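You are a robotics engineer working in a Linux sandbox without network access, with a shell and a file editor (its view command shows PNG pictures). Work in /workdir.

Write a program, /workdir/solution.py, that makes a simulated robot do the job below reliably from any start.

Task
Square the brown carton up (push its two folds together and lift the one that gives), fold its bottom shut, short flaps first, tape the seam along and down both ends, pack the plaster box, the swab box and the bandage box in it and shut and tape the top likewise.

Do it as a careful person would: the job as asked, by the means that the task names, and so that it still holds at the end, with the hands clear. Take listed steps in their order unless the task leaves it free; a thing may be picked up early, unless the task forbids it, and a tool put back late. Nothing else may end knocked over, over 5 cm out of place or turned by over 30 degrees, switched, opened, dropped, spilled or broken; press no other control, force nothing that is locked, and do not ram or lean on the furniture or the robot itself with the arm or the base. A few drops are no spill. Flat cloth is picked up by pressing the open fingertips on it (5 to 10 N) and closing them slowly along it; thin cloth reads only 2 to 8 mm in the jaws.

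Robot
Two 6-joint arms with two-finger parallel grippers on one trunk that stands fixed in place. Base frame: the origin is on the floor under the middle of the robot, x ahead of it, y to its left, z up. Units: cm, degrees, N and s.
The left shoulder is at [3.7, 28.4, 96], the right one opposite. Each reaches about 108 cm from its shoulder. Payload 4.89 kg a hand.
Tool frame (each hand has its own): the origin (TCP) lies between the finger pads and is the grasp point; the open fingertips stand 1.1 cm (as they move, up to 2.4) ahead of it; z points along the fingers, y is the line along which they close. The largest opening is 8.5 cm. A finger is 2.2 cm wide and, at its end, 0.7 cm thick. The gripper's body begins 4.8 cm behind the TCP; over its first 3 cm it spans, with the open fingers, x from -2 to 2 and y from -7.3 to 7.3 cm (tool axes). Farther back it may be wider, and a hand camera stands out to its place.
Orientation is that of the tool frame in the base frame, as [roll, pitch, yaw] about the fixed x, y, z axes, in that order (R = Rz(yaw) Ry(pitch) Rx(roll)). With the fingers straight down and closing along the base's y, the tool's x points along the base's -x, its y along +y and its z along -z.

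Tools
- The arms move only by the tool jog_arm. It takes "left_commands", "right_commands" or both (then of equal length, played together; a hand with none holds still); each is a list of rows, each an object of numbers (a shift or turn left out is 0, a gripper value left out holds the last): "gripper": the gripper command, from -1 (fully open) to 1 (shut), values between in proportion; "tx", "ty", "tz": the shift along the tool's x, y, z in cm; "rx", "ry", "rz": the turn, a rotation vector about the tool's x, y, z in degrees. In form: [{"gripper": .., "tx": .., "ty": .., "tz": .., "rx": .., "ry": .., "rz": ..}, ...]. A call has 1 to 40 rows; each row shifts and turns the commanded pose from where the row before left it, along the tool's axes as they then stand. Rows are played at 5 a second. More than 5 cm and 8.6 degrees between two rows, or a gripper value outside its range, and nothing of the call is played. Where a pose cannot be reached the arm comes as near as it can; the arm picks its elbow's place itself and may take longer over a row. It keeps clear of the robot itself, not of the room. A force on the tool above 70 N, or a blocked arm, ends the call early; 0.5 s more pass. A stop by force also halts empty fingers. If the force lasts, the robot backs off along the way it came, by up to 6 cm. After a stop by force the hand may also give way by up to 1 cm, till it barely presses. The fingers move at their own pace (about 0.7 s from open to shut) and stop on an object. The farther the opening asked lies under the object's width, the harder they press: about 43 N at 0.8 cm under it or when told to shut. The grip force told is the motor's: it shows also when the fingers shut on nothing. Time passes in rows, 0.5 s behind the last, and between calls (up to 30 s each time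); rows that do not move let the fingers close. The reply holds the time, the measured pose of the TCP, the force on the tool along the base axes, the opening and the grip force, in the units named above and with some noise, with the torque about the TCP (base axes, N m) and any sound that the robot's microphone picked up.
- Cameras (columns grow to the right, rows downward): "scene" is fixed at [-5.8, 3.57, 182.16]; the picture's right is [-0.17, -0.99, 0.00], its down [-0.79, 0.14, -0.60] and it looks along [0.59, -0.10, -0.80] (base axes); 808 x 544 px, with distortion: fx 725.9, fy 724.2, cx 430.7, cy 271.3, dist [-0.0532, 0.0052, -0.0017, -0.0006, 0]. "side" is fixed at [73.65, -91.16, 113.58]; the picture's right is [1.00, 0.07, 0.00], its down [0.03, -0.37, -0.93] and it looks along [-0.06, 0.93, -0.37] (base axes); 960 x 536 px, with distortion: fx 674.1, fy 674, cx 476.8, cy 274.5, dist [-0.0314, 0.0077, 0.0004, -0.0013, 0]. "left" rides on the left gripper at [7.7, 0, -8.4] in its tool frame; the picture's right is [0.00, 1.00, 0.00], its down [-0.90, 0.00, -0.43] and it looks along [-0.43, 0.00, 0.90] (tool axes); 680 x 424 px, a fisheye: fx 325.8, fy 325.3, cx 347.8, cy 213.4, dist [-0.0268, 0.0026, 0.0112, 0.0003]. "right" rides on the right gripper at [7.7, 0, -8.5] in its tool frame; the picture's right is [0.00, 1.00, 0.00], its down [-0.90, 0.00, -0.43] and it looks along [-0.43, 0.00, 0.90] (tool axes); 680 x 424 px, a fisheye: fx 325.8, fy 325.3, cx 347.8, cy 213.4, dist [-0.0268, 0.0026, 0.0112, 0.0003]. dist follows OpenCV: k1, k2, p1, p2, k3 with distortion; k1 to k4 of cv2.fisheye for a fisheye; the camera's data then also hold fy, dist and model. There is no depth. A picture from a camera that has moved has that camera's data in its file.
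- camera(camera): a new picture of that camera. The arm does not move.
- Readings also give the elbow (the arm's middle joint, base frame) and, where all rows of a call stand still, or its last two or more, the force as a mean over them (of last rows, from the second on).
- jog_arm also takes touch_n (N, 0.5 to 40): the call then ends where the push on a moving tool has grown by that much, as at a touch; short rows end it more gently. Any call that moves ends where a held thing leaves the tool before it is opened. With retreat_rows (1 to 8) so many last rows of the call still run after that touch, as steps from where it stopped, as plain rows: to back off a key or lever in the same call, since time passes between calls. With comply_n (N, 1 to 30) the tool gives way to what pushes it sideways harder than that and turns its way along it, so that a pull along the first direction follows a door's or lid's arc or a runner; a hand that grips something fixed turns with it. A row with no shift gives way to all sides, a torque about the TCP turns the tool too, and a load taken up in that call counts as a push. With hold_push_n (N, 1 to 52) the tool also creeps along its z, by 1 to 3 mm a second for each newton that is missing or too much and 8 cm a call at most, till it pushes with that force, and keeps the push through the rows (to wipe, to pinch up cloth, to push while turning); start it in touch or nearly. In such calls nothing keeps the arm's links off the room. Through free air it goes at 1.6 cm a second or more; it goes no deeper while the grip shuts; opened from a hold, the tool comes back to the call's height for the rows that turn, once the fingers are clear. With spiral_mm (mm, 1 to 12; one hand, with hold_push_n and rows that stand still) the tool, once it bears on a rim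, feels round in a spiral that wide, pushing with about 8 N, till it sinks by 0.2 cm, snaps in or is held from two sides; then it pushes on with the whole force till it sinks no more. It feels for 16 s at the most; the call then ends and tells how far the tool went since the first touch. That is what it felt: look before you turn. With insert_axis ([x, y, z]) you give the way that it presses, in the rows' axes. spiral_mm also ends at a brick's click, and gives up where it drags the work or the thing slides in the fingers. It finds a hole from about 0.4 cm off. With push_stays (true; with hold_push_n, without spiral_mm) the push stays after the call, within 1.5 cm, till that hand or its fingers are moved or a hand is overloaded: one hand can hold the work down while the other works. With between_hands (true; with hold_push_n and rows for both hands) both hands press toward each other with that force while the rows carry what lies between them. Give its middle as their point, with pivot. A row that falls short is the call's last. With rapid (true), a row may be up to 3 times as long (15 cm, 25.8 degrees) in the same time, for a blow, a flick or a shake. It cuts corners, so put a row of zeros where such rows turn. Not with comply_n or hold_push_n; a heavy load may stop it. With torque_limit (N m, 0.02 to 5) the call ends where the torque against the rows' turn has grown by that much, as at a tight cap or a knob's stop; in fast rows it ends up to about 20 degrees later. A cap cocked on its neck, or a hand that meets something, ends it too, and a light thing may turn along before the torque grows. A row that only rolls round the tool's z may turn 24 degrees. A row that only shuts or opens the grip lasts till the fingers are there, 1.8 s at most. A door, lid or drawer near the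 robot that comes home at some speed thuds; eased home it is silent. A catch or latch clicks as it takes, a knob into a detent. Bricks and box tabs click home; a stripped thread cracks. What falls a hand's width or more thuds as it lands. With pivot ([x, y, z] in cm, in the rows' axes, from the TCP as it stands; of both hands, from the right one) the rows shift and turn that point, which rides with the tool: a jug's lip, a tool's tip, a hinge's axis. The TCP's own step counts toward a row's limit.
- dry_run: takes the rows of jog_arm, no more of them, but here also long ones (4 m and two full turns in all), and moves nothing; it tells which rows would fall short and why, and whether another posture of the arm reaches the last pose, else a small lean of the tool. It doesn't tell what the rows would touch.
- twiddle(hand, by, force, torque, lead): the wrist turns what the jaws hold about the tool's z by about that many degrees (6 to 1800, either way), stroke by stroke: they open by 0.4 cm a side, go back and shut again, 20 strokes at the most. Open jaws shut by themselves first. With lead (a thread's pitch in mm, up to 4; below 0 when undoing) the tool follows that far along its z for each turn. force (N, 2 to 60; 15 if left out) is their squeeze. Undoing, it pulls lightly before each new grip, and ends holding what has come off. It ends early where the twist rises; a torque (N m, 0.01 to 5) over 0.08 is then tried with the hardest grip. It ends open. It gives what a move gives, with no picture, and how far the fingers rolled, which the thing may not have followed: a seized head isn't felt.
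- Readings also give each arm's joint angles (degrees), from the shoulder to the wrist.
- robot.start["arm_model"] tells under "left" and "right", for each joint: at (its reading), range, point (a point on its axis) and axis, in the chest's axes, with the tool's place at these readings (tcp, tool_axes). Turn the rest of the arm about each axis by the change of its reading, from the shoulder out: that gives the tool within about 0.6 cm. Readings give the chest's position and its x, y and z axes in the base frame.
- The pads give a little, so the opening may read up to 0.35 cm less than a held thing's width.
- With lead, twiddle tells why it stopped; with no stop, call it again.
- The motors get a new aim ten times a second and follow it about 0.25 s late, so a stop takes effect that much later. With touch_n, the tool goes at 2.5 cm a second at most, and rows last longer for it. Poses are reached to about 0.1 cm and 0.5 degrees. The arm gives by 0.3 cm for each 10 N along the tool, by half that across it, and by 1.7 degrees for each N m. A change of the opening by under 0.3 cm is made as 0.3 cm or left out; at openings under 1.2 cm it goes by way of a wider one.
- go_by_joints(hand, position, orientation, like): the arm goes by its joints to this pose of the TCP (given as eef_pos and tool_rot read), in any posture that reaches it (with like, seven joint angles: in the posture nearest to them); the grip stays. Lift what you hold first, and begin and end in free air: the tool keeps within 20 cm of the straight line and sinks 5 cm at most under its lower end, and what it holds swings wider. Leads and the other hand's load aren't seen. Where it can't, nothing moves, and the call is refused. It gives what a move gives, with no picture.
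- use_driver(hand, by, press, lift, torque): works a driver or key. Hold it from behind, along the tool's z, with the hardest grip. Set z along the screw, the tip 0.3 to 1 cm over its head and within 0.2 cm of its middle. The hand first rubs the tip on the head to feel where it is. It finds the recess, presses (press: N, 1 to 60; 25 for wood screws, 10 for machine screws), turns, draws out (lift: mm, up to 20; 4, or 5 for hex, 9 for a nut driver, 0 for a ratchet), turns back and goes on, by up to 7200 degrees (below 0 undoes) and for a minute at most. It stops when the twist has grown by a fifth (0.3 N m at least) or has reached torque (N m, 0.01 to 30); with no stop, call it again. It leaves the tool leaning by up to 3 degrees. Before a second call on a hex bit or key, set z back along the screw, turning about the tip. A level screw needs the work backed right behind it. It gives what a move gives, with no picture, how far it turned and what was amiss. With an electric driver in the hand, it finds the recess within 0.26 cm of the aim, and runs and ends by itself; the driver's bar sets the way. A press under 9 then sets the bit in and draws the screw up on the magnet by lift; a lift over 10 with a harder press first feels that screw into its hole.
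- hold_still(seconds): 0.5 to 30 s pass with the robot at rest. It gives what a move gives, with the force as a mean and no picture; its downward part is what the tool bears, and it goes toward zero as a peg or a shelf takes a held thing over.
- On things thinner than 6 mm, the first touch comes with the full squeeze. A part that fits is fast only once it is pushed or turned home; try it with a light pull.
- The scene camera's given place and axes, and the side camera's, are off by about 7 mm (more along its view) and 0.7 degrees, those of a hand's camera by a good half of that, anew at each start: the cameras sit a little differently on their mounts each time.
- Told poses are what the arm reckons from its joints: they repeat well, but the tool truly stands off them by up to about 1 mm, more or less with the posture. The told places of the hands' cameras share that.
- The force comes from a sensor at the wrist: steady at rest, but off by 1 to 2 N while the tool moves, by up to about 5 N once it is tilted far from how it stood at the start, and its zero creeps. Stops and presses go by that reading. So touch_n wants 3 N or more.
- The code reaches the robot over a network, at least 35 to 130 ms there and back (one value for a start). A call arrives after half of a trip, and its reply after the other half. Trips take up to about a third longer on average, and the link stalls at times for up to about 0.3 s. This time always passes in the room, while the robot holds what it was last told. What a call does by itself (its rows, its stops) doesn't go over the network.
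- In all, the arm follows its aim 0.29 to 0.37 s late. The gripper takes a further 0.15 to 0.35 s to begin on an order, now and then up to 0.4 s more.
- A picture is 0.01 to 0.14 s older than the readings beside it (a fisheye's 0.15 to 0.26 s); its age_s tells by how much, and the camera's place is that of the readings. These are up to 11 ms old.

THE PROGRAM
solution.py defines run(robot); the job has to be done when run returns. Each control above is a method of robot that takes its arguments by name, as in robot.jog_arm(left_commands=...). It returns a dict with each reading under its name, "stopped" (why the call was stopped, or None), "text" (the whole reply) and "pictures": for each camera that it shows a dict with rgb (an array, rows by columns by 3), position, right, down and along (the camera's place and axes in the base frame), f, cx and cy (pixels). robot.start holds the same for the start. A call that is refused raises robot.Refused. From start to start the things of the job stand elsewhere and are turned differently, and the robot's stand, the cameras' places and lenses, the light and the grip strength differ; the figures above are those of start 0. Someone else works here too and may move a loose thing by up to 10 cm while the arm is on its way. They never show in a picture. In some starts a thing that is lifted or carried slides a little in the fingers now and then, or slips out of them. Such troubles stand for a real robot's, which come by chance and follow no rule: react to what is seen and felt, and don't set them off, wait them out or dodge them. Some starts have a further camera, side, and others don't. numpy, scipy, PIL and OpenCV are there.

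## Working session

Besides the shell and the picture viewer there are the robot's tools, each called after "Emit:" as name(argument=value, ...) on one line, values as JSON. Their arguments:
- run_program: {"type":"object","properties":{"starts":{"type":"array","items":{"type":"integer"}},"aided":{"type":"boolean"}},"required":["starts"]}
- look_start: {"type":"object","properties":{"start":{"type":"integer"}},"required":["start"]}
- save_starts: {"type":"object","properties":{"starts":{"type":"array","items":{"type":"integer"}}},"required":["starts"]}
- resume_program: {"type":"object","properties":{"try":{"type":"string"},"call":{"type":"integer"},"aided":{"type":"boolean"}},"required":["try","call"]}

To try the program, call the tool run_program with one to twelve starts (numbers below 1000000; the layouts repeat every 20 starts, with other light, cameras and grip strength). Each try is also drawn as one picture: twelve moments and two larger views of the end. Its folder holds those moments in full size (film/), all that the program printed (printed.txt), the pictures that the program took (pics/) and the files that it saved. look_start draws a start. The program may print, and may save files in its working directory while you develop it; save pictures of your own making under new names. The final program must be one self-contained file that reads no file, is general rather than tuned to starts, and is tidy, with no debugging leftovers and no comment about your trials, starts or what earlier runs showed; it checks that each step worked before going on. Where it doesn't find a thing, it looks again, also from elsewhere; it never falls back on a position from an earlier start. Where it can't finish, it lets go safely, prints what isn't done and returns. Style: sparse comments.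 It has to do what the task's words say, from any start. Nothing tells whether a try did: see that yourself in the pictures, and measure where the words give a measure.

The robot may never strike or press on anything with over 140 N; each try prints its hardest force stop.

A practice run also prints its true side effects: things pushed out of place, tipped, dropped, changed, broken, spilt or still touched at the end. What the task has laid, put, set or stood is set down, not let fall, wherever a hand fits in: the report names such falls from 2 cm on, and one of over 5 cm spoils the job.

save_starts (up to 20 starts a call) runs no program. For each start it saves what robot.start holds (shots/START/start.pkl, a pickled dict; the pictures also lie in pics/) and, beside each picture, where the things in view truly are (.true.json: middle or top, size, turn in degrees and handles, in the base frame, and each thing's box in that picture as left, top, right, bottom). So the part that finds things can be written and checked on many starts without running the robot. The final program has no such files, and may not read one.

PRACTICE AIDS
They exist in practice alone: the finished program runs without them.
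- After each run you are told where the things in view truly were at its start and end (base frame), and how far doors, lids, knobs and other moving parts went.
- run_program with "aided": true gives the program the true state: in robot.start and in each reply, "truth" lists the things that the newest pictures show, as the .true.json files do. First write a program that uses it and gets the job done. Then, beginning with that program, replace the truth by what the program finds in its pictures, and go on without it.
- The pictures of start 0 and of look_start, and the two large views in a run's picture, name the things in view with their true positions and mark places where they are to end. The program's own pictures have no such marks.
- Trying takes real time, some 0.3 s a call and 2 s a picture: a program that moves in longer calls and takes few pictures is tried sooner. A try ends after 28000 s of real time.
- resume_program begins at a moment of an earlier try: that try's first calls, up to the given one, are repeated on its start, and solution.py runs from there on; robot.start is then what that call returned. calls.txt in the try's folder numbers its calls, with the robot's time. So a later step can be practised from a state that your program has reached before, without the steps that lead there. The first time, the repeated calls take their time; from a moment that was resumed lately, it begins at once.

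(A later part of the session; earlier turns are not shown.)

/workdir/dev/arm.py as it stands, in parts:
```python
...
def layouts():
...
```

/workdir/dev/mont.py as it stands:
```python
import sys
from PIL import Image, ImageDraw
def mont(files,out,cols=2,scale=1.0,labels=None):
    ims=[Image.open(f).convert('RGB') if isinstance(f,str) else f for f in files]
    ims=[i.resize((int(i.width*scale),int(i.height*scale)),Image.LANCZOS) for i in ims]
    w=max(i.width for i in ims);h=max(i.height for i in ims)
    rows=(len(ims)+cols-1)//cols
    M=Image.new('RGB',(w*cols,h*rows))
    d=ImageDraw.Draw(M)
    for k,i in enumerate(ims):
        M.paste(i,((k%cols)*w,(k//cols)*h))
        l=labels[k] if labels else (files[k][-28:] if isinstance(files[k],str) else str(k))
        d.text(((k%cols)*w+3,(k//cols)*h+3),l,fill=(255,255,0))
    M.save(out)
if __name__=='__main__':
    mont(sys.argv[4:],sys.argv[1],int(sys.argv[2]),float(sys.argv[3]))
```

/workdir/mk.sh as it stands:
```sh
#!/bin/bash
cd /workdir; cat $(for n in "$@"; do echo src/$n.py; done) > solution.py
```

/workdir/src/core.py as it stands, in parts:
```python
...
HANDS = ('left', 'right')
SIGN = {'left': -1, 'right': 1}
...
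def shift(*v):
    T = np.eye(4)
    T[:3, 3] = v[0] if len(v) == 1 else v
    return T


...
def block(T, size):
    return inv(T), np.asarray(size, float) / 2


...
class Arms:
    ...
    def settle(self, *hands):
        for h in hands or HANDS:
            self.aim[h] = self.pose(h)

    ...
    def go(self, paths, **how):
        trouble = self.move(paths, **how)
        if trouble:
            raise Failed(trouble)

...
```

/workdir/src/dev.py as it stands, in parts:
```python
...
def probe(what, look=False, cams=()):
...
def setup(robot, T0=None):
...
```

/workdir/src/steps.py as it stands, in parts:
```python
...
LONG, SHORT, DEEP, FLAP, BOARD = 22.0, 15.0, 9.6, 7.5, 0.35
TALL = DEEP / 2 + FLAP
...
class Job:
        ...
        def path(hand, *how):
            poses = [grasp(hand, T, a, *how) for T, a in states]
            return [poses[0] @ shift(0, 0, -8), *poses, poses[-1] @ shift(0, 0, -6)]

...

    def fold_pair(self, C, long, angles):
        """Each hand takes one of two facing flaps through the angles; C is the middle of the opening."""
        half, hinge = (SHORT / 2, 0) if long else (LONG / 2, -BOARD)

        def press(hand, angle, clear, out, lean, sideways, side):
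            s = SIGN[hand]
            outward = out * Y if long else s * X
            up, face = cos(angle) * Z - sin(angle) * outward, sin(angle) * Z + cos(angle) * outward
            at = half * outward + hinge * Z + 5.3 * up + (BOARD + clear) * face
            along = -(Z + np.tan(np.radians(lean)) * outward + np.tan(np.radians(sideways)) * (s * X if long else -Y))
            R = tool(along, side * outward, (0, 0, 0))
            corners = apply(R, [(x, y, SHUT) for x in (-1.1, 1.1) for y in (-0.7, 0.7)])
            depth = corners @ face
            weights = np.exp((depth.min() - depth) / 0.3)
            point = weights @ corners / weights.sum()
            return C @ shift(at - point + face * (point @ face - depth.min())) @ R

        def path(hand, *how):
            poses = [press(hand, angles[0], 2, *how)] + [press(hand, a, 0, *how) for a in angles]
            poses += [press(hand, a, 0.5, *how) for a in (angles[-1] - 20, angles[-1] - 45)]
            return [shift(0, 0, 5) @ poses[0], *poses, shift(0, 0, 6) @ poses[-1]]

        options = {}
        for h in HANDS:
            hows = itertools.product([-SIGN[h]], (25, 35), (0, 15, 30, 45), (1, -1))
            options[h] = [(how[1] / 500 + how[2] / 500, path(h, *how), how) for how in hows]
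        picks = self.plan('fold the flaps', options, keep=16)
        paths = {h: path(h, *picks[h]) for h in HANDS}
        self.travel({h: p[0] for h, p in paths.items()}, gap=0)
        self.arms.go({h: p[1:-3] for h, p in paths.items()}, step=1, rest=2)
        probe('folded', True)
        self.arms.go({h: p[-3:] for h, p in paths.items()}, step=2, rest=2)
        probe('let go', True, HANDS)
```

Emit:
run_program(starts=[13], aided=true)

```text
start 13: the program crashed; ended at 77 s after 32 calls; force stops 1, the hardest at 83 N; side effects: carton back bottom is still touched; carton front bottom is still touched; picture: runs/013_start13/film.png
truly, at the start (base frame, cm): brown carton middle [65.0, -7.1, 72.2], turned -45.0 degrees; plaster box middle [42.1, 6.0, 73.6], turned -45.0 degrees; brown carton inside top [62.0, -10.1, 79.8], turned -45.0 degrees; swab box middle [48.8, 12.7, 73.9], turned -45.0 degrees; bandage box middle [58.8, 17.6, 73.8], turned 11.0 degrees; brown carton back bottom flap middle [69.5, -23.8, 73.1], turned to 0.0 degrees (shut 90.0, open 0.0); brown carton right bottom flap middle [72.3, -26.0, 72.4], turned to -0.0 degrees (shut 90.0, open 0.0); brown carton back wall middle [75.6, -17.7, 73.1], turned to 178.0 degrees (shut 90.0, open 0.0); brown carton right wall middle [78.1, -20.2, 72.4], turned to 2.0 degrees (shut 90.0, open 0.0); brown carton front bottom flap middle [58.9, -13.2, 72.2], turned to 0.0 degrees (shut 90.0, open 0.0); brown carton right top flap middle [83.9, -14.3, 72.4], turned to -0.0 degrees (shut 90.0, open 0.0); brown carton back top flap middle [81.7, -11.6, 73.1], turned to 0.0 degrees (shut 90.0, open 0.0); brown carton left bottom flap middle [56.7, -10.4, 72.8], turned to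 0.0 degrees (shut 90.0, open 0.0); red tape gun middle [96.5, -32.9, 74.9], turned 45.0 degrees; brown carton left wall middle [62.5, -4.6, 72.8], turned to 2.0 degrees (shut 90.0, open 0.0); brown carton front top flap middle [71.1, -1.0, 72.2], turned to 0.0 degrees (shut 90.0, open 0.0)
truly, at the end (base frame, cm): brown carton middle [60.1, -16.2, 84.4], turned -47.0 degrees; plaster box middle [42.1, 6.0, 73.6], turned -45.0 degrees; brown carton inside top [65.7, -10.9, 88.6], turned -47.0 degrees; swab box middle [48.8, 12.7, 73.9], turned -45.0 degrees; bandage box middle [58.8, 17.6, 73.8], turned 11.0 degrees; brown carton front bottom flap middle [60.4, -15.9, 93.0], turned to 7.2 degrees (shut 90.0, open 0.0); brown carton back bottom flap middle [71.0, -6.0, 93.0], turned to 7.1 degrees (shut 90.0, open 0.0); brown carton back wall middle [71.3, -5.7, 84.4], turned to 90.1 degrees (shut 90.0, open 0.0); brown carton left bottom flap middle [60.5, -5.4, 90.2], turned to 68.8 degrees (shut 90.0, open 0.0); brown carton right bottom flap middle [70.9, -16.5, 90.2], turned to 68.3 degrees (shut 90.0, open 0.0); brown carton left wall middle [58.1, -2.7, 84.4], turned to 89.9 degrees (shut 90.0, open 0.0); brown carton right wall middle [73.3, -19.1, 84.4], turned to 89.9 degrees (shut 90.0, open 0.0); brown carton front top flap middle [60.0, -16.2, 75.8], turned to -1.1 degrees (shut 90.0, open 0.0); brown carton back top flap middle [71.3, -5.7, 75.8], turned to 0.4 degrees (shut 90.0, open 0.0); carton leaflet middle [87.0, 4.2, 85.3], turned -45.0 degrees; brown carton left top flap middle [58.1, -2.7, 76.2], turned to -0.0 degrees (shut 90.0, open 0.0)
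truly, parts that move: brown carton back bottom flap turns from 90 (shut) to 0 (open) degrees: 0 at the start, -1.5 to 7.1 on the way, 7.1 at the end; brown carton right bottom flap turns from 90 (shut) to 0 (open) degrees: -0 at the start, -1.5 to 129.1 on the way, 68.3 at the end; brown carton back wall turns from 90 (shut) to 0 (open) degrees: 178 at the start, 49.4 to 178 on the way, 90.1 at the end; brown carton right wall turns from 90 (shut) to 0 (open) degrees: 2 at the start, 2 to 130.6 on the way, 89.9 at the end; brown carton front bottom flap turns from 90 (shut) to 0 (open) degrees: 0 at the start, -1.5 to 7.2 on the way, 7.2 at the end; brown carton right top flap turns from 90 (shut) to 0 (open) degrees: -0 at the start, -0 to -0 on the way, -0 at the end; brown carton back top flap turns from 90 (shut) to 0 (open) degrees: 0 at the start, 0 to 3 on the way, 0.4 at the end; brown carton left bottom flap turns from 90 (shut) to 0 (open) degrees: 0 at the start, -0.7 to 130.5 on the way, 68.8 at the end
7 -1.6 15.4] T [-0.43 -0.23 -0.07] g 0.36 [ 13  48  47  69 106 152]
    STATE backB=0 backT=3 backW=90 frontB=1 frontT=-2 leftB=-1 leftT=0 leftW=90 rightB=1 rightT=-0 rightW=90
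     brown carton [  3.18 -11.1   12.4 ] yaw 0.0 tilt 90
[free] t=49.9  []
    l [-8.22 -2.06 28.53] e [-0.04 -0.12  0.09] F [-0.8 -0.8  0.2] T [ 0.13 -0.09  0.04] g 3.0 [  23   28   75   95   72 -113]
    r [14.12 -0.98 28.07] e [-0.05  0.02  0.07] F [-0.4 -0.9 -0.2] T [ 0.1  -0.07  0.02] g 3.0 [ 14  54  29  58 105 152]
    STATE backB=0 backT=1 backW=92 frontB=1 frontT=-1 leftB=-0 leftT=0 leftW=88 rightB=1 rightT=-0 rightW=88
     brown carton [  3.04 -11.1   12.4 ] yaw 1.0 tilt 90
plan fold the flaps 1.0 {'left': (1, 25, 0, 1), 'right': (-1, 25, 0, 1)}
[folded] t=67.8  []
    l [-4.01 -3.13 16.15] e [ 0.03 -0.13  0.23] F [0.1 0.4 3.5] T [-0.07 -0.06 -0.01] g 0.0 [ 29  32 100 156  83 -15]
    r [ 9.86 -3.01 16.07] e [-0.17 -0.01  0.15] F [-0.4  1.1  4.2] T [-0.23  0.01  0.05] g 0.0 [   4   39   74   97   71 -133]
    STATE backB=-2 backT=0 backW=93 frontB=-2 frontT=-0 leftB=130 leftT=0 leftW=87 rightB=129 rightT=-0 rightW=87
     brown carton [  2.76 -11.1   12.4 ] yaw 0.0 tilt 90
[let go] t=70.4  []
    l [-2.81 -3.07 26.31] e [ 0.   -0.07  0.04] F [-0.4  1.1  0.2] T [-0.16 -0.01 -0.06] g 0.0 [ 29  26  92 142  83 -15]
    r [ 8.75 -2.98 26.31] e [-0.06  0.02  0.04] F [0.5 1.1 0.1] T [-0.15  0.02  0.  ] g 0.0 [   5   34   68   85   71 -133]
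    STATE backB=-2 backT=0 backW=93 frontB=-2 frontT=0 leftB=68 leftT=-0 leftW=87 rightB=68 rightT=-0 rightW=87
     brown carton [  2.69 -11.17  12.4 ] yaw 0.0 tilt 90
plan fold the flaps 1.0 {'left': (1, 25, 30, 1), 'right': (-1, 35, 0, 1)}
Traceback (most recent call last):
  File "solution.py", line 480, in run
    job.fold_pair(C, True, range(0, 91, 15))
    ~~~~~~~~~~~~~^^^^^^^^^^^^^^^^^^^^^^^^^^^
  File "solution.py", line 423, in fold_pair
    self.arms.go({h: p[1:-3] for h, p in paths.items()}, step=1, rest=2)
    ~~~~~~~~~~~~^^^^^^^^^^^^^^^^^^^^^^^^^^^^^^^^^^^^^^^^^^^^^^^^^^^^^^^^
  File "solution.py", line 250, in go
    raise Failed(trouble)
<run_path>.Failed: stopped in row 14 (right hand): the force on the tool passed its limit at 83 N (the readings are from after the stop); the commanded pose is now the measured one
```

```bash
cd /workdir; head -32 runs/013_start13/printed.txt; cat runs/013_start13/calls.txt | tr '\n' ';'; python3 dev/mont.py v/m.png 3 0.62 $(ls runs/013_start13/pics/*side.png | tail -8) $(ls runs/013_start13/film/*| tail -1)
```

```text
plan square the carton 0.22 {'left': (), 'right': (-1, 0)}
[pushed] t=8.4  []
    l [-12.65  -0.04   2.31] e [-0.27 -0.04  0.01] F [-8.1 -0.1  1.9] T [-0.08  0.07  0.02] g 5.05 [ 26  39 105 152  87 -19]
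    r [27.32 -0.04  2.97] e [ 0.33 -0.04  0.12] F [10.   1.1  0.4] T [-0.15 -0.01  0.02] g 0.0 [ -2  62  52 101  78  42]
[raised] t=15.5  []
    l [-13.32  -0.     2.42] e [-0.06 -0.   -0.01] F [-1.4  0.4 -1.3] T [-0.08 -0.04  0.  ] g 5.05 [ 22  42 120 189  79 -20]
    r [11.35 -0.04 16.57] e [ 0.02 -0.04  0.33] F [3.4 0.6 7.2] T [-0.16  0.16  0.06] g 0.0 [ 2 49 58 78 62 40]
    STATE backB=0 backT=0 backW=80 frontB=0 frontT=0 leftB=0 leftT=0 leftW=100 rightB=-0 rightT=-0 rightW=100
     brown carton [-0.14  0.    0.6 ] yaw 0.0 tilt 2
plan stand the tube up 0.75 {'left': (20, 1), 'right': (30, 1)}
[before pinch] t=27.0  []
    l [ -5.95 -17.63   7.97] e [-0.1  -0.01 -0.05] F [-1.3  1.4  1.2] T [-0.23 -0.06 -0.13] g 6.04 [ 60  70  44  57 149 -66]
    r [ 17.13 -16.89   8.89] e [-0.04  0.14  0.04] F [1.8 1.1 2.3] T [-0.31 -0.    0.2 ] g 6.01 [-26  41 124 167  24 132]
    STATE backB=0 backT=0 backW=140 frontB=0 frontT=0 leftB=0 leftT=0 leftW=40 rightB=-0 rightT=-0 rightW=40
     brown carton [ 0.14 -0.    0.2 ] yaw 0.0 tilt 0
[pinched] t=32.6  []
    l [ -7.45 -10.17   5.92] e [-0.04 -0.07  0.15] F [-1.6  0.4  5.2] T [-0.03  0.13 -0.14] g 0.36 [ 54  65  59  72 154 -72]
    r [ 14.79 -10.06   5.65] e [-0.09  0.04  0.08] F [-0.1  1.1  4.5] T [-0.13  0.28  0.37] g 0.36 [-18  52 116 188  25 151]
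    STATE backB=0 backT=0 backW=126 frontB=1 frontT=1 leftB=1 leftT=0 leftW=54 rightB=-1 rightT=-0 rightW=54
     brown carton [-0.21  1.34  0.2 ] yaw -1.0 tilt 1
[overbent] t=39.6  []
    l [ -7.52 -12.86  23.58] e [-0.05 -0.1   0.05] F [-0.3  0.4 -0.8] T [-0.16 -0.07 -0.14] g 0.36 [ 49  29  90 132 120 -54]
    r [ 14.76 -12.57  23.65] e [-0.02  0.02 -0.04] F [-0.1  0.1  0.1] T [ 0.04  0.13 -0.11] g 0.36 [  2  14 115 158  90 104]
    STATE backB=0 backT=0 backW=49 frontB=1 frontT=1 leftB=2 leftT=0 leftW=131 rightB=-2 rightT=-0 rightW=131
     brown carton [ 8.13 -8.27 11.9 ] yaw 0.0 tilt 43
[down] t=45.0  []
    l [-8.08 -4.06 23.92] e [ 0.1  -0.06  1.12] F [ 0.  -1.6 21.9] T [-0.08 -0.12  0.13] g 0.36 [  24   30   80  103   71 -112]
    r [14.21 -3.96 23.52] e [0.04 0.04 0.72] F [ 3.7 -1.6 15.4] T [-0.43 -0.23 -0.07] g 0.36 [ 13  48  47  69 106 152]
    STATE backB=0 backT=3 backW=90 frontB=1 frontT=-2 leftB=-1 leftT=0 leftW=90 rightB=1 rightT=-0 rightW=90
     brown carton [  3.18 -11.1   12.4 ] yaw 0.0 tilt 90
[free] t=49.9  []
    l [-8.22 -2.06 28.53] e [-0.04 -0.12  0.09] F [-0.8 -0.8  0.2] T [ 0.13 -0.09  0.04] g 3.0 [  23   28   75   95   72 -113]
1 3.5 s jog_arm;2 5.6 s jog_arm;3 8.4 s jog_arm;4 15.5 s jog_arm;5 15.6 s camera;6 18.8 s jog_arm;7 27.0 s jog_arm;8 27.1 s camera;9 27.2 s camera;10 27.3 s camera;11 29.5 s jog_arm;12 32.6 s jog_arm;13 32.7 s camera;14 39.6 s jog_arm;15 39.7 s camera;16 45.0 s jog_arm;17 45.1 s camera;18 48.6 s jog_arm;19 49.9 s jog_arm;20 50.0 s camera;21 50.1 s camera;22 50.2 s camera;23 59.1 s jog_arm;24 61.6 s jog_arm;25 67.8 s jog_arm;26 67.8 s camera;27 70.4 s jog_arm;28 70.5 s camera;29 70.6 s camera;30 70.7 s camera;31 74.1 s jog_arm;32 77.4 s jog_arm;
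```

View /workdir/v/m.png

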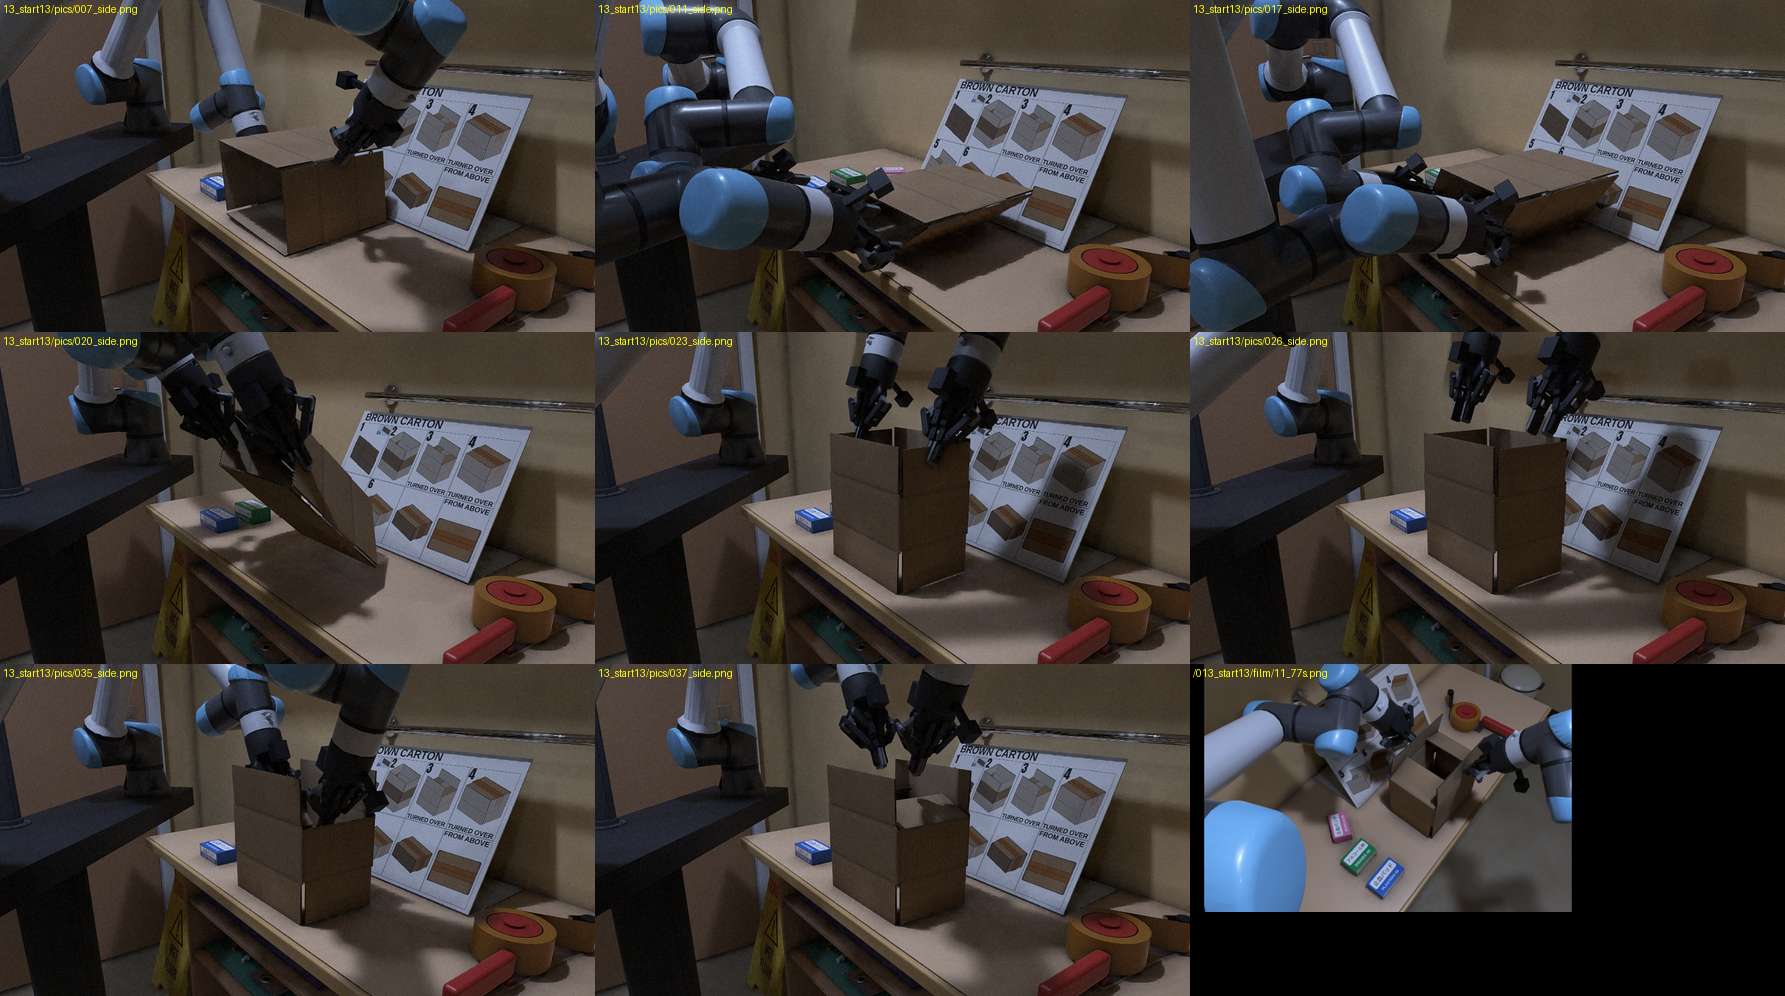

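```bash
cd /workdir
python3 - <<'E'
import re
s=open('src/steps.py').read()
s=s.replace("def fold_pair(self, C, long, angles):","def fold_pair(self, C, long, angles, hold=0):")
s=s.replace("            along = -(Z + np.tan(np.radians(lean))","            lean = np.interp(angle, (105, 160), (lean, 6))\n            along = -(Z + np.tan(np.radians(lean))")
s=s.replace("""        probe('folded', True)
""","""        if hold:
            self.arms.robot.hold_still(seconds=hold)
        probe('folded', True)
""").replace("(angles[-1] - 20, angles[-1] - 45)","(angles[-1] - 30, angles[-1] - 60)").replace("probe('let go', True, HANDS)","probe('let go', True)")
open('src/steps.py','w').write(s)
import sys; sys.path.insert(0,'dev')
from arm import layouts
L=layouts()
keep=['brown carton','plaster box','swab box','bandage box','red tape gun','carton leaflet']
open('src/lay.py','w').write('\nLAY='+repr([{n:{k:T[n][k] for k in('centre','yaw','size')} for n in keep if n in T} for T in L])+'\n')
E
cat > src/t2.py <<'E'


def run(robot):
    job, F, T = setup(robot, LAY[13])
    place = F @ shift(2.8, -3.2, 0)
    job.loose['carton'] = block(place @ shift(0, 0, TALL), (23, 16, 2 * TALL))
    C = place @ shift(0, 0, FLAP + DEEP)
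    job.fold_pair(C, False, (45,60,75,90,105,120,130), 20)
    job.fold_pair(C, False, (45,60,75,90,105,120,130))
    job.fold_pair(C, False, (45,60,75,90,105,120,135,150))
    job.fold_pair(C, False, (45,60,75,90,105,120,135,150,162))
    robot.hold_still(seconds=30); probe('later',True)
E
./mk.sh core steps dev lay t2
```

```text
(no output)
```

Emit:
resume_program(try="013_start13", call=27, aided=true)

```text
start 13: the program ran to its end; ended at 167 s after 23 calls; force stops 0; side effects: none; picture: runs/014_start13/film.png
truly, at the start (base frame, cm): brown carton middle [65.0, -7.1, 72.2], turned -45.0 degrees; plaster box middle [42.1, 6.0, 73.6], turned -45.0 degrees; brown carton inside top [62.0, -10.1, 79.8], turned -45.0 degrees; swab box middle [48.8, 12.7, 73.9], turned -45.0 degrees; bandage box middle [58.8, 17.6, 73.8], turned 11.0 degrees; brown carton back bottom flap middle [69.5, -23.8, 73.1], turned to 0.0 degrees (shut 90.0, open 0.0); brown carton right bottom flap middle [72.3, -26.0, 72.4], turned to -0.0 degrees (shut 90.0, open 0.0); brown carton back wall middle [75.6, -17.7, 73.1], turned to 178.0 degrees (shut 90.0, open 0.0); brown carton right wall middle [78.1, -20.2, 72.4], turned to 2.0 degrees (shut 90.0, open 0.0); brown carton front bottom flap middle [58.9, -13.2, 72.2], turned to 0.0 degrees (shut 90.0, open 0.0); brown carton right top flap middle [83.9, -14.3, 72.4], turned to -0.0 degrees (shut 90.0, open 0.0); brown carton back top flap middle [81.7, -11.6, 73.1], turned to 0.0 degrees (shut 90.0, open 0.0); brown carton left bottom flap middle [56.7, -10.4, 72.8], turned to 0.0 degrees (shut 90.0, open 0.0); red tape gun middle [96.5, -32.9, 74.9], turned 45.0 degrees; brown carton left wall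 middle [62.5, -4.6, 72.8], turned to 2.0 degrees (shut 90.0, open 0.0); brown carton front top flap middle [71.1, -1.0, 72.2], turned to 0.0 degrees (shut 90.0, open 0.0)
truly, at the end (base frame, cm): brown carton middle [58.8, -16.7, 84.4], turned -45.0 degrees; plaster box middle [42.1, 6.0, 73.6], turned -45.0 degrees; brown carton inside top [64.2, -11.3, 88.6], turned -45.0 degrees; swab box middle [48.8, 12.7, 73.9], turned -45.0 degrees; bandage box middle [58.8, 17.6, 73.8], turned 11.0 degrees; brown carton right bottom flap middle [69.8, -16.7, 88.5], turned to 95.6 degrees (shut 90.0, open 0.0); brown carton left bottom flap middle [59.1, -6.4, 88.5], turned to 95.1 degrees (shut 90.0, open 0.0); brown carton back bottom flap middle [70.2, -6.3, 93.0], turned to -1.4 degrees (shut 90.0, open 0.0); brown carton front bottom flap middle [58.7, -16.8, 93.0], turned to -1.4 degrees (shut 90.0, open 0.0); brown carton right wall middle [72.4, -19.5, 84.4], turned to 87.4 degrees (shut 90.0, open 0.0); brown carton left wall middle [56.6, -3.6, 84.4], turned to 87.4 degrees (shut 90.0, open 0.0); brown carton back wall middle [70.1, -6.4, 84.4], turned to 92.6 degrees (shut 90.0, open 0.0); brown carton right top flap middle [72.3, -19.5, 76.2], turned to -0.0 degrees (shut 90.0, open 0.0); brown carton left top flap middle [56.6, -3.6, 76.2], turned to -0.0 degrees (shut 90.0, open 0.0); brown carton back top flap middle [70.1, -6.4, 75.8], turned to 0.3 degrees (shut 90.0, open 0.0); brown carton front top flap middle [58.8, -16.7, 75.8], turned to 0.5 degrees (shut 90.0, open 0.0)
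truly, parts that move: brown carton back bottom flap turns from 90 (shut) to 0 (open) degrees: 0 at the start, -1.5 to 0.3 on the way, -1.4 at the end; brown carton right bottom flap turns from 90 (shut) to 0 (open) degrees: -0 at the start, -1.5 to 157 on the way, 95.6 at the end; brown carton back wall turns from 90 (shut) to 0 (open) degrees: 178 at the start, 49.4 to 178 on the way, 92.6 at the end; brown carton right wall turns from 90 (shut) to 0 (open) degrees: 2 at the start, 2 to 130.6 on the way, 87.4 at the end; brown carton front bottom flap turns from 90 (shut) to 0 (open) degrees: 0 at the start, -1.5 to 1 on the way, -1.4 at the end; brown carton right top flap turns from 90 (shut) to 0 (open) degrees: -0 at the start, -0 to -0 on the way, -0 at the end; brown carton back top flap turns from 90 (shut) to 0 (open) degrees: 0 at the start, 0 to 3 on the way, 0.3 at the end; brown carton left bottom flap turns from 90 (shut) to 0 (open) degrees: 0 at the start, -0.7 to 157.1 on the way, 95.1 at the end
 -134]
    STATE backB=-1 backT=0 backW=93 frontB=-1 frontT=0 leftB=75 leftT=-0 leftW=87 rightB=74 rightT=-0 rightW=87
     brown carton [  2.47 -11.24  12.4 ] yaw 0.0 tilt 90
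plan fold the flaps 1.0 {'left': (1, 25, 0, 1), 'right': (-1, 25, 0, 1)}
[folded] t=121.8  []
    l [-4.49 -3.25 14.98] e [ 0.07 -0.05  0.06] F [1.7 0.6 2.3] T [ 0.04 -0.01  0.02] g 0.0 [ 30  35  89 133  87 -14]
    r [10.13 -3.18 14.97] e [-0.04  0.02  0.05] F [-0.1  0.1  4.2] T [-0.07  0.1   0.  ] g 0.0 [   8   36   83  113   82 -127]
    STATE backB=-1 backT=0 backW=93 frontB=-1 frontT=0 leftB=146 leftT=-0 leftW=87 rightB=146 rightT=-0 rightW=87
     brown carton [  2.4  -11.31  12.4 ] yaw 1.0 tilt 90
[let go] t=124.5  []
    l [-2.99 -3.2  26.25] e [ 0.03 -0.   -0.02] F [-0.9  0.6  0.5] T [-0.08 -0.06 -0.03] g 0.0 [ 29  25  93 142  84 -14]
    r [ 8.56 -3.19 26.2 ] e [-0.05  0.01 -0.07] F [0.8 0.4 1.4] T [-0.07 -0.   -0.03] g 0.0 [   5   34   69   86   71 -133]
    STATE backB=-1 backT=0 backW=93 frontB=-1 frontT=0 leftB=81 leftT=-0 leftW=87 rightB=81 rightT=-0 rightW=87
     brown carton [  2.47 -11.24  12.4 ] yaw 0.0 tilt 90
plan fold the flaps 1.0 {'left': (1, 25, 0, 1), 'right': (-1, 25, 0, 1)}
[folded] t=133.8  []
    l [-5.3  -3.24 14.43] e [ 0.09 -0.04  0.08] F [ 2.  -1.   1.3] T [ 0.08 -0.04  0.02] g 0.0 [ 31  35  88 128  89 -14]
    r [10.87 -3.23 14.43] e [-0.12 -0.03  0.08] F [-0.8 -0.   3. ] T [-0.   0.1  0. ] g 0.0 [   8   36   84  116   85 -127]
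    STATE backB=-1 backT=0 backW=93 frontB=-1 frontT=1 leftB=157 leftT=-0 leftW=87 rightB=157 rightT=-0 rightW=87
     brown carton [  2.33 -11.24  12.4 ] yaw 1.0 tilt 90
[let go] t=136.5  []
    l [-2.82 -3.2  25.26] e [ 0.07 -0.    0.11] F [-1.1  0.2  0.5] T [-0.02 -0.08  0.  ] g 0.0 [ 29  26  93 143  84 -14]
    r [ 8.39 -3.22 25.2 ] e [-0.1  -0.02  0.05] F [1.1 0.8 0.9] T [-0.11  0.06 -0.02] g 0.0 [   5   34   70   87   71 -133]
    STATE backB=-1 backT=0 backW=93 frontB=-1 frontT=0 leftB=95 leftT=-0 leftW=87 rightB=96 rightT=-0 rightW=87
     brown carton [  2.4  -11.17  12.4 ] yaw 0.0 tilt 90
[later] t=136.5  []
    l [-2.82 -3.2  25.26] e [ 0.07 -0.    0.11] F [-1.1  0.2  0.5] T [-0.02 -0.08  0.  ] g 0.0 [ 29  26  93 143  84 -14]
    r [ 8.39 -3.22 25.2 ] e [-0.1  -0.02  0.05] F [1.1 0.8 0.9] T [-0.11  0.06 -0.02] g 0.0 [   5   34   70   87   71 -133]
    STATE backB=-1 backT=0 backW=93 frontB=-1 frontT=0 leftB=95 leftT=-0 leftW=87 rightB=96 rightT=-0 rightW=87
     brown carton [  2.4  -11.17  12.4 ] yaw 0.0 tilt 90
```

```bash
cd /workdir; grep -E "^\[|STATE" runs/014_start13/printed.txt | head -9
```

```text
[folded] t=78.6  []
    STATE backB=-1 backT=0 backW=93 frontB=-1 frontT=0 leftB=127 leftT=-0 leftW=87 rightB=125 rightT=-0 rightW=87
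[let go] t=101.9  []
    STATE backB=-1 backT=0 backW=93 frontB=-1 frontT=0 leftB=75 leftT=-0 leftW=87 rightB=74 rightT=-0 rightW=87
[folded] t=110.2  []
    STATE backB=-1 backT=0 backW=93 frontB=-1 frontT=0 leftB=126 leftT=-0 leftW=87 rightB=127 rightT=-0 rightW=87
[let go] t=112.9  []
    STATE backB=-1 backT=0 backW=93 frontB=-1 frontT=0 leftB=75 leftT=-0 leftW=87 rightB=74 rightT=-0 rightW=87
[folded] t=121.8  []
```

```bash
cd /workdir; python3 - <<'E'
s=open('src/steps.py').read()
s=s.replace("""        if hold:
            self.arms.robot.hold_still(seconds=hold)
""","""        for _ in range(hold):
            self.arms.last.update(self.arms.robot.hold_still(seconds=30))
""")
s=s.replace("self.arms.go({h: p[1:-3] for h, p in paths.items()}, step=1, rest=2)","self.arms.go({h: p[1:-3] for h, p in paths.items()}, step=1, rest=2, touch_n=18)")
open('src/steps.py','w').write(s)
E
cat > src/t2.py <<'E'


def run(robot):
    job, F, T = setup(robot, LAY[13])
    place = F @ shift(2.8, -3.2, 0)
    job.loose['carton'] = block(place @ shift(0, 0, TALL), (23, 16, 2 * TALL))
    C = place @ shift(0, 0, FLAP + DEEP)
    job.fold_pair(C, False, (45,60,75,90,105,120,130), 2)
    job.fold_pair(C, False, (45,60,75,90,105,120,130), 4)
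    try:
        job.fold_pair(C, True, range(0, 91, 15), 1)
    except Failed as e:
        print(e); probe('jam', True)
E
./mk.sh core steps dev lay t2
```

```text
(no output)
```

Emit:
resume_program(try="013_start13", call=27, aided=true)

```text
start 13: the program ran to its end; ended at 290 s after 19 calls; force stops 0; side effects: carton back bottom is still touched; carton front bottom is still touched; picture: runs/015_start13/film.png
truly, at the start (base frame, cm): brown carton middle [65.0, -7.1, 72.2], turned -45.0 degrees; plaster box middle [42.1, 6.0, 73.6], turned -45.0 degrees; brown carton inside top [62.0, -10.1, 79.8], turned -45.0 degrees; swab box middle [48.8, 12.7, 73.9], turned -45.0 degrees; bandage box middle [58.8, 17.6, 73.8], turned 11.0 degrees; brown carton back bottom flap middle [69.5, -23.8, 73.1], turned to 0.0 degrees (shut 90.0, open 0.0); brown carton right bottom flap middle [72.3, -26.0, 72.4], turned to -0.0 degrees (shut 90.0, open 0.0); brown carton back wall middle [75.6, -17.7, 73.1], turned to 178.0 degrees (shut 90.0, open 0.0); brown carton right wall middle [78.1, -20.2, 72.4], turned to 2.0 degrees (shut 90.0, open 0.0); brown carton front bottom flap middle [58.9, -13.2, 72.2], turned to 0.0 degrees (shut 90.0, open 0.0); brown carton right top flap middle [83.9, -14.3, 72.4], turned to -0.0 degrees (shut 90.0, open 0.0); brown carton back top flap middle [81.7, -11.6, 73.1], turned to 0.0 degrees (shut 90.0, open 0.0); brown carton left bottom flap middle [56.7, -10.4, 72.8], turned to 0.0 degrees (shut 90.0, open 0.0); red tape gun middle [96.5, -32.9, 74.9], turned 45.0 degrees; brown carton left wall middle [62.5, -4.6, 72.8], turned to 2.0 degrees (shut 90.0, open 0.0); brown carton front top flap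 middle [71.1, -1.0, 72.2], turned to 0.0 degrees (shut 90.0, open 0.0)
truly, at the end (base frame, cm): brown carton middle [59.4, -16.3, 84.4], turned -48.0 degrees; plaster box middle [42.1, 6.0, 73.6], turned -45.0 degrees; brown carton inside top [65.0, -11.2, 88.7], turned -48.0 degrees; swab box middle [48.8, 12.7, 73.9], turned -45.0 degrees; bandage box middle [58.8, 17.6, 73.8], turned 11.0 degrees; brown carton front bottom flap middle [59.8, -16.0, 93.0], turned to 10.2 degrees (shut 90.0, open 0.0); brown carton back bottom flap middle [70.2, -6.6, 93.2], turned to 10.2 degrees (shut 90.0, open 0.0); brown carton back wall middle [70.7, -6.0, 84.6], turned to 90.2 degrees (shut 90.0, open 0.0); brown carton left bottom flap middle [59.9, -5.7, 89.9], turned to 75.5 degrees (shut 90.0, open 0.0); brown carton right bottom flap middle [70.0, -16.8, 89.9], turned to 75.7 degrees (shut 90.0, open 0.0); brown carton left wall middle [57.5, -2.9, 84.5], turned to 89.8 degrees (shut 90.0, open 0.0); brown carton right wall middle [72.6, -19.4, 84.5], turned to 89.8 degrees (shut 90.0, open 0.0); brown carton front top flap middle [59.5, -16.3, 75.8], turned to 0.1 degrees (shut 90.0, open 0.0); brown carton back top flap middle [70.8, -6.0, 76.0], turned to 0.4 degrees (shut 90.0, open 0.0); brown carton left top flap middle [57.6, -2.8, 76.3], turned to -0.0 degrees (shut 90.0, open 0.0); carton leaflet middle [87.0, 4.2, 85.3], turned -45.0 degrees
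truly, parts that move: brown carton back bottom flap turns from 90 (shut) to 0 (open) degrees: 0 at the start, -1.5 to 10.2 on the way, 10.2 at the end; brown carton right bottom flap turns from 90 (shut) to 0 (open) degrees: -0 at the start, -0 to 126.9 on the way, 75.7 at the end; brown carton back wall turns from 90 (shut) to 0 (open) degrees: 178 at the start, 90.2 to 178 on the way, 90.2 at the end; brown carton right wall turns from 90 (shut) to 0 (open) degrees: 2 at the start, 2 to 89.8 on the way, 89.8 at the end; brown carton front bottom flap turns from 90 (shut) to 0 (open) degrees: 0 at the start, -1.5 to 10.2 on the way, 10.2 at the end; brown carton right top flap turns from 90 (shut) to 0 (open) degrees: -0 at the start, -0 to -0 on the way, -0 at the end; brown carton back top flap turns from 90 (shut) to 0 (open) degrees: 0 at the start, 0 to 0.5 on the way, 0.4 at the end; brown carton left bottom flap turns from 90 (shut) to 0 (open) degrees: 0 at the start, 0 to 126.9 on the way, 75.5 at the end
1  86 -14]
    r [ 9.11 -3.19 16.37] e [-0.03  0.01  0.11] F [-0.4  0.4  3.8] T [-0.04 -0.02 -0.01] g 0.0 [   6   36   80  105   77 -130]
    STATE backB=-1 backT=0 backW=93 frontB=-1 frontT=0 leftB=127 leftT=-0 leftW=87 rightB=125 rightT=-0 rightW=87
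     brown carton [  2.55 -11.17  12.4 ] yaw 0.0 tilt 90
[let go] t=145.0  []
    l [-4.28 -3.22 27.85] e [-0.02 -0.02  0.08] F [-1.5  0.1  0. ] T [-0.01 -0.17  0.02] g 0.0 [ 29  23  94 140  84 -14]
    r [ 9.81 -3.22 27.83] e [-0.05 -0.02  0.06] F [ 1.1  0.5 -0.1] T [-0.08  0.12 -0.04] g 0.0 [   4   34   65   82   71 -134]
    STATE backB=-1 backT=0 backW=92 frontB=-1 frontT=0 leftB=75 leftT=-0 leftW=88 rightB=74 rightT=-0 rightW=88
     brown carton [  2.55 -11.31  12.4 ] yaw 0.0 tilt 90
plan fold the flaps 1.0 {'left': (1, 25, 0, 1), 'right': (-1, 25, 0, 1)}
[folded] t=278.2  []
    l [-3.37 -3.25 16.35] e [ 0.17 -0.05  0.09] F [ 0.  -0.3  1.8] T [ 0.04 -0.17  0.04] g 0.0 [ 30  33  92 142  86 -14]
    r [ 9.12 -3.17 16.27] e [-0.03  0.03  0.01] F [0.1 0.6 2.9] T [-0.07  0.11 -0.01] g 0.0 [   7   36   80  106   77 -129]
    STATE backB=-1 backT=0 backW=93 frontB=-1 frontT=0 leftB=125 leftT=-0 leftW=87 rightB=127 rightT=-0 rightW=87
     brown carton [  2.47 -11.24  12.4 ] yaw 0.0 tilt 90
[let go] t=280.9  []
    l [-4.17 -3.24 27.8 ] e [ 0.08 -0.04  0.03] F [-0.8  0.5 -0.3] T [-0.06 -0.1  -0.01] g 0.0 [ 29  23  94 141  83 -15]
    r [ 9.78 -3.2  27.72] e [-0.07 -0.   -0.05] F [1.5 0.6 0.9] T [-0.09  0.09 -0.03] g 0.0 [   4   34   66   83   71 -134]
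    STATE backB=-1 backT=0 backW=93 frontB=-1 frontT=0 leftB=75 leftT=-0 leftW=87 rightB=76 rightT=-0 rightW=87
     brown carton [  2.47 -11.24  12.4 ] yaw 0.0 tilt 90
plan fold the flaps 1.0 {'left': (1, 25, 30, 1), 'right': (-1, 35, 0, 1)}
stopped in row 11 (left hand): the force on the tool changed by as much as was asked; the commanded pose now lies on the row's line, as far along as the tool got
[jam] t=290.2 stopped in row 11 (left hand): the force on the tool changed by as much as was asked; the commanded pose now lies on the row's line, as far along as the tool got []
    l [ 2.12  5.84 24.18] e [0. 0. 0.] F [-1.1  4.3  0.4] T [ 0.14 -0.07  0.12] g 0.0 [  16   36   81  133   57 -120]
    r [  2.92 -12.13  23.71] e [0. 0. 0.] F [ 1.3 -4.3  1.7] T [-0.08  0.18  0.07] g 0.0 [  2   8 126 160  67 -38]
    STATE backB=10 backT=0 backW=90 frontB=10 frontT=0 leftB=76 leftT=-0 leftW=90 rightB=76 rightW=90
     brown carton [  2.55 -10.47  12.4 ] yaw -3.0 tilt 89
```

```bash
cd /workdir; grep -E "^\[|STATE" runs/015_start13/printed.txt | head -9
```

```text
[folded] t=142.3  []
    STATE backB=-1 backT=0 backW=93 frontB=-1 frontT=0 leftB=127 leftT=-0 leftW=87 rightB=125 rightT=-0 rightW=87
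[let go] t=145.0  []
    STATE backB=-1 backT=0 backW=92 frontB=-1 frontT=0 leftB=75 leftT=-0 leftW=88 rightB=74 rightT=-0 rightW=88
[folded] t=278.2  []
    STATE backB=-1 backT=0 backW=93 frontB=-1 frontT=0 leftB=125 leftT=-0 leftW=87 rightB=127 rightT=-0 rightW=87
[let go] t=280.9  []
    STATE backB=-1 backT=0 backW=93 frontB=-1 frontT=0 leftB=75 leftT=-0 leftW=87 rightB=76 rightT=-0 rightW=87
[jam] t=290.2 stopped in row 11 (left hand): the force on the tool changed by as much as was asked; the commanded pose now lies on the row's line, as far along as the tool got []
```

```bash
cd /workdir
python3 - <<'E'
s=open('src/steps.py').read()
s=s.replace("""        for _ in range(hold):
            self.arms.last.update(self.arms.robot.hold_still(seconds=30))
""","""        if hold:
            self.arms.last.update(self.arms.robot.hold_still(seconds=hold))
""")
s=s.replace("touch_n=18","touch_n=12")
open('src/steps.py','w').write(s)
E
cat > src/t2.py <<'E'


def run(robot):
    job, F, T = setup(robot, LAY[13])
    place = F @ shift(2.6, -3.2, 0)
    job.loose['carton'] = block(place @ shift(0, 0, TALL), (23, 16, 2 * TALL))
    C = place @ shift(0, 0, FLAP + DEEP)
    for top in (135, 138.5, 142, 146):
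        job.fold_pair(C, False, (45,60,75,90,105,120,top), 8)
        try:
            job.fold_pair(C, True, range(0, 91, 15), 6); break
        except Failed as e:
            probe('jam', True)
            job.arms.settle()
            job.arms.go({h: [shift(F[:3,1]*-SIGN[h]*3)@job.arms.aim[h], shift(F[:3,1]*-SIGN[h]*3+Z*6)@job.arms.aim[h]] for h in HANDS})
    probe('end', False, HANDS)
E
./mk.sh core steps dev lay t2
```

```text
(no output)
```

Emit:
resume_program(try="013_start13", call=27, aided=true)

```text
start 13: the program ran to its end; ended at 147 s after 24 calls; force stops 0; side effects: none; picture: runs/016_start13/film.png
truly, at the start (base frame, cm): brown carton middle [65.0, -7.1, 72.2], turned -45.0 degrees; plaster box middle [42.1, 6.0, 73.6], turned -45.0 degrees; brown carton inside top [62.0, -10.1, 79.8], turned -45.0 degrees; swab box middle [48.8, 12.7, 73.9], turned -45.0 degrees; bandage box middle [58.8, 17.6, 73.8], turned 11.0 degrees; brown carton back bottom flap middle [69.5, -23.8, 73.1], turned to 0.0 degrees (shut 90.0, open 0.0); brown carton right bottom flap middle [72.3, -26.0, 72.4], turned to -0.0 degrees (shut 90.0, open 0.0); brown carton back wall middle [75.6, -17.7, 73.1], turned to 178.0 degrees (shut 90.0, open 0.0); brown carton right wall middle [78.1, -20.2, 72.4], turned to 2.0 degrees (shut 90.0, open 0.0); brown carton front bottom flap middle [58.9, -13.2, 72.2], turned to 0.0 degrees (shut 90.0, open 0.0); brown carton right top flap middle [83.9, -14.3, 72.4], turned to -0.0 degrees (shut 90.0, open 0.0); brown carton back top flap middle [81.7, -11.6, 73.1], turned to 0.0 degrees (shut 90.0, open 0.0); brown carton left bottom flap middle [56.7, -10.4, 72.8], turned to 0.0 degrees (shut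 90.0, open 0.0); red tape gun middle [96.5, -32.9, 74.9], turned 45.0 degrees; brown carton left wall middle [62.5, -4.6, 72.8], turned to 2.0 degrees (shut 90.0, open 0.0); brown carton front top flap middle [71.1, -1.0, 72.2], turned to 0.0 degrees (shut 90.0, open 0.0)
truly, at the end (base frame, cm): brown carton middle [58.4, -16.9, 84.4], turned -50.0 degrees; plaster box middle [42.1, 6.0, 73.6], turned -45.0 degrees; swab box middle [48.8, 12.7, 73.9], turned -45.0 degrees; bandage box middle [58.8, 17.6, 73.8], turned 11.0 degrees; brown carton front bottom flap middle [60.6, -15.1, 91.7], turned to 49.9 degrees (shut 90.0, open 0.0); brown carton back bottom flap middle [68.3, -9.0, 92.0], turned to 44.0 degrees (shut 90.0, open 0.0); brown carton right bottom flap middle [69.1, -17.8, 89.0], turned to 87.4 degrees (shut 90.0, open 0.0); brown carton left bottom flap middle [59.6, -6.5, 89.0], turned to 87.7 degrees (shut 90.0, open 0.0); brown carton back wall middle [70.4, -7.3, 84.4], turned to 91.1 degrees (shut 90.0, open 0.0); brown carton left wall middle [57.3, -3.5, 84.4], turned to 88.9 degrees (shut 90.0, open 0.0); brown carton right wall middle [71.5, -20.7, 84.4], turned to 88.9 degrees (shut 90.0, open 0.0); brown carton front top flap middle [58.5, -16.8, 75.8], turned to 1.8 degrees (shut 90.0, open 0.0); brown carton back top flap middle [70.4, -7.3, 75.8], turned to -0.6 degrees (shut 90.0, open 0.0); brown carton right top flap middle [71.5, -20.8, 76.2], turned to -0.0 degrees (shut 90.0, open 0.0); brown carton left top flap middle [57.3, -3.5, 76.2], turned to -0.0 degrees (shut 90.0, open 0.0); carton leaflet middle [87.0, 4.2, 85.3], turned -45.0 degrees
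truly, parts that move: brown carton back bottom flap turns from 90 (shut) to 0 (open) degrees: 0 at the start, -1.5 to 77.2 on the way, 44 at the end; brown carton right bottom flap turns from 90 (shut) to 0 (open) degrees: -0 at the start, -0 to 132.1 on the way, 87.4 at the end; brown carton back wall turns from 90 (shut) to 0 (open) degrees: 178 at the start, 90.4 to 178 on the way, 91.1 at the end; brown carton right wall turns from 90 (shut) to 0 (open) degrees: 2 at the start, 2 to 89.6 on the way, 88.9 at the end; brown carton front bottom flap turns from 90 (shut) to 0 (open) degrees: 0 at the start, -1.5 to 86.6 on the way, 49.9 at the end; brown carton right top flap turns from 90 (shut) to 0 (open) degrees: -0 at the start, -0 to -0 on the way, -0 at the end; brown carton back top flap turns from 90 (shut) to 0 (open) degrees: 0 at the start, -1.9 to 0.5 on the way, -0.6 at the end; brown carton left bottom flap turns from 90 (shut) to 0 (open) degrees: 0 at the start, 0 to 136.4 on the way, 87.7 at the end
 67 -37]
    STATE backB=12 backT=0 backW=90 frontB=13 frontT=0 leftB=81 leftT=-0 leftW=90 rightB=78 rightW=90
     brown carton [  2.55 -10.75  12.4 ] yaw -2.0 tilt 90
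plan fold the flaps 1.0 {'left': (1, 25, 0, 1), 'right': (-1, 25, 0, 1)}
[folded] t=122.9  []
    l [-4.14 -3.19 15.78] e [-0.01  0.01  0.14] F [0.9 0.1 2.7] T [ 0.06 -0.01  0.03] g 0.0 [ 30  34  91 138  87 -14]
    r [ 9.29 -3.18 15.77] e [-0.03  0.02  0.13] F [-1.   0.6  3. ] T [-0.04  0.05 -0.02] g 0.0 [   7   36   82  109   79 -129]
    STATE backB=1 backT=0 backW=93 frontB=2 frontT=0 leftB=136 leftT=-0 leftW=87 rightB=132 rightT=-0 rightW=87
     brown carton [  2.33 -10.82  12.4 ] yaw -1.0 tilt 90
[let go] t=125.6  []
    l [-3.69 -3.21 27.24] e [ 0.04 -0.01 -0.  ] F [-0.8  0.4  0. ] T [-0.05 -0.06 -0.01] g 0.0 [ 29  24  93 141  83 -14]
    r [ 8.95 -3.22 27.31] e [ 0.02 -0.02  0.07] F [1.4 0.1 0.6] T [-0.04  0.1  -0.05] g 0.0 [   5   34   67   84   71 -133]
    STATE backB=1 backT=0 backW=93 frontB=2 frontT=0 leftB=87 leftT=-0 leftW=87 rightB=86 rightT=-0 rightW=87
     brown carton [  2.33 -10.82  12.4 ] yaw -1.0 tilt 90
plan fold the flaps 1.0 {'left': (1, 25, 30, 1), 'right': (-1, 35, 0, 1)}
[folded] t=143.4  []
    l [ 1.83 -0.59 20.62] e [0.03 0.35 0.51] F [-1.   7.4  9. ] T [ 0.24 -0.08  0.14] g 0.0 [  21   36   87  142   58 -115]
    r [ 2.55 -6.05 20.29] e [-0.05 -0.13  0.22] F [-0.2 -5.4  5.6] T [-0.21  0.1   0.03] g 0.0 [  7  18 119 166  69 -33]
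    STATE backB=77 backT=-2 backW=91 frontB=87 frontT=4 leftB=90 leftT=-0 leftW=89 rightB=89 rightT=-0 rightW=89
     brown carton [  2.19 -11.81  12.4 ] yaw -5.0 tilt 90
[let go] t=146.2  []
    l [ 1.97  4.37 30.  ] e [-0.03 -0.01  0.05] F [-1.7  0.6 -0.1] T [-0.05 -0.18  0.06] g 0.0 [  17   32   78  126   57 -119]
    r [  2.55 -10.99  29.56] e [-0.05  0.05  0.01] F [1.  0.7 0.6] T [-0.09  0.13  0.03] g 0.0 [  3   3 120 151  67 -36]
    STATE backB=44 backT=-1 backW=91 frontB=50 frontT=2 leftB=88 leftT=-0 leftW=89 rightB=87 rightT=-0 rightW=89
     brown carton [  2.26 -11.6   12.4 ] yaw -5.0 tilt 90
[end] t=146.2  []
    l [ 1.97  4.37 30.  ] e [-0.03 -0.01  0.05] F [-1.7  0.6 -0.1] T [-0.05 -0.18  0.06] g 0.0 [  17   32   78  126   57 -119]
    r [  2.55 -10.99  29.56] e [-0.05  0.05  0.01] F [1.  0.7 0.6] T [-0.09  0.13  0.03] g 0.0 [  3   3 120 151  67 -36]
    STATE backB=44 backT=-1 backW=91 frontB=50 frontT=2 leftB=88 leftT=-0 leftW=89 rightB=87 rightT=-0 rightW=89
     brown carton [  2.26 -11.6   12.4 ] yaw -5.0 tilt 90
```

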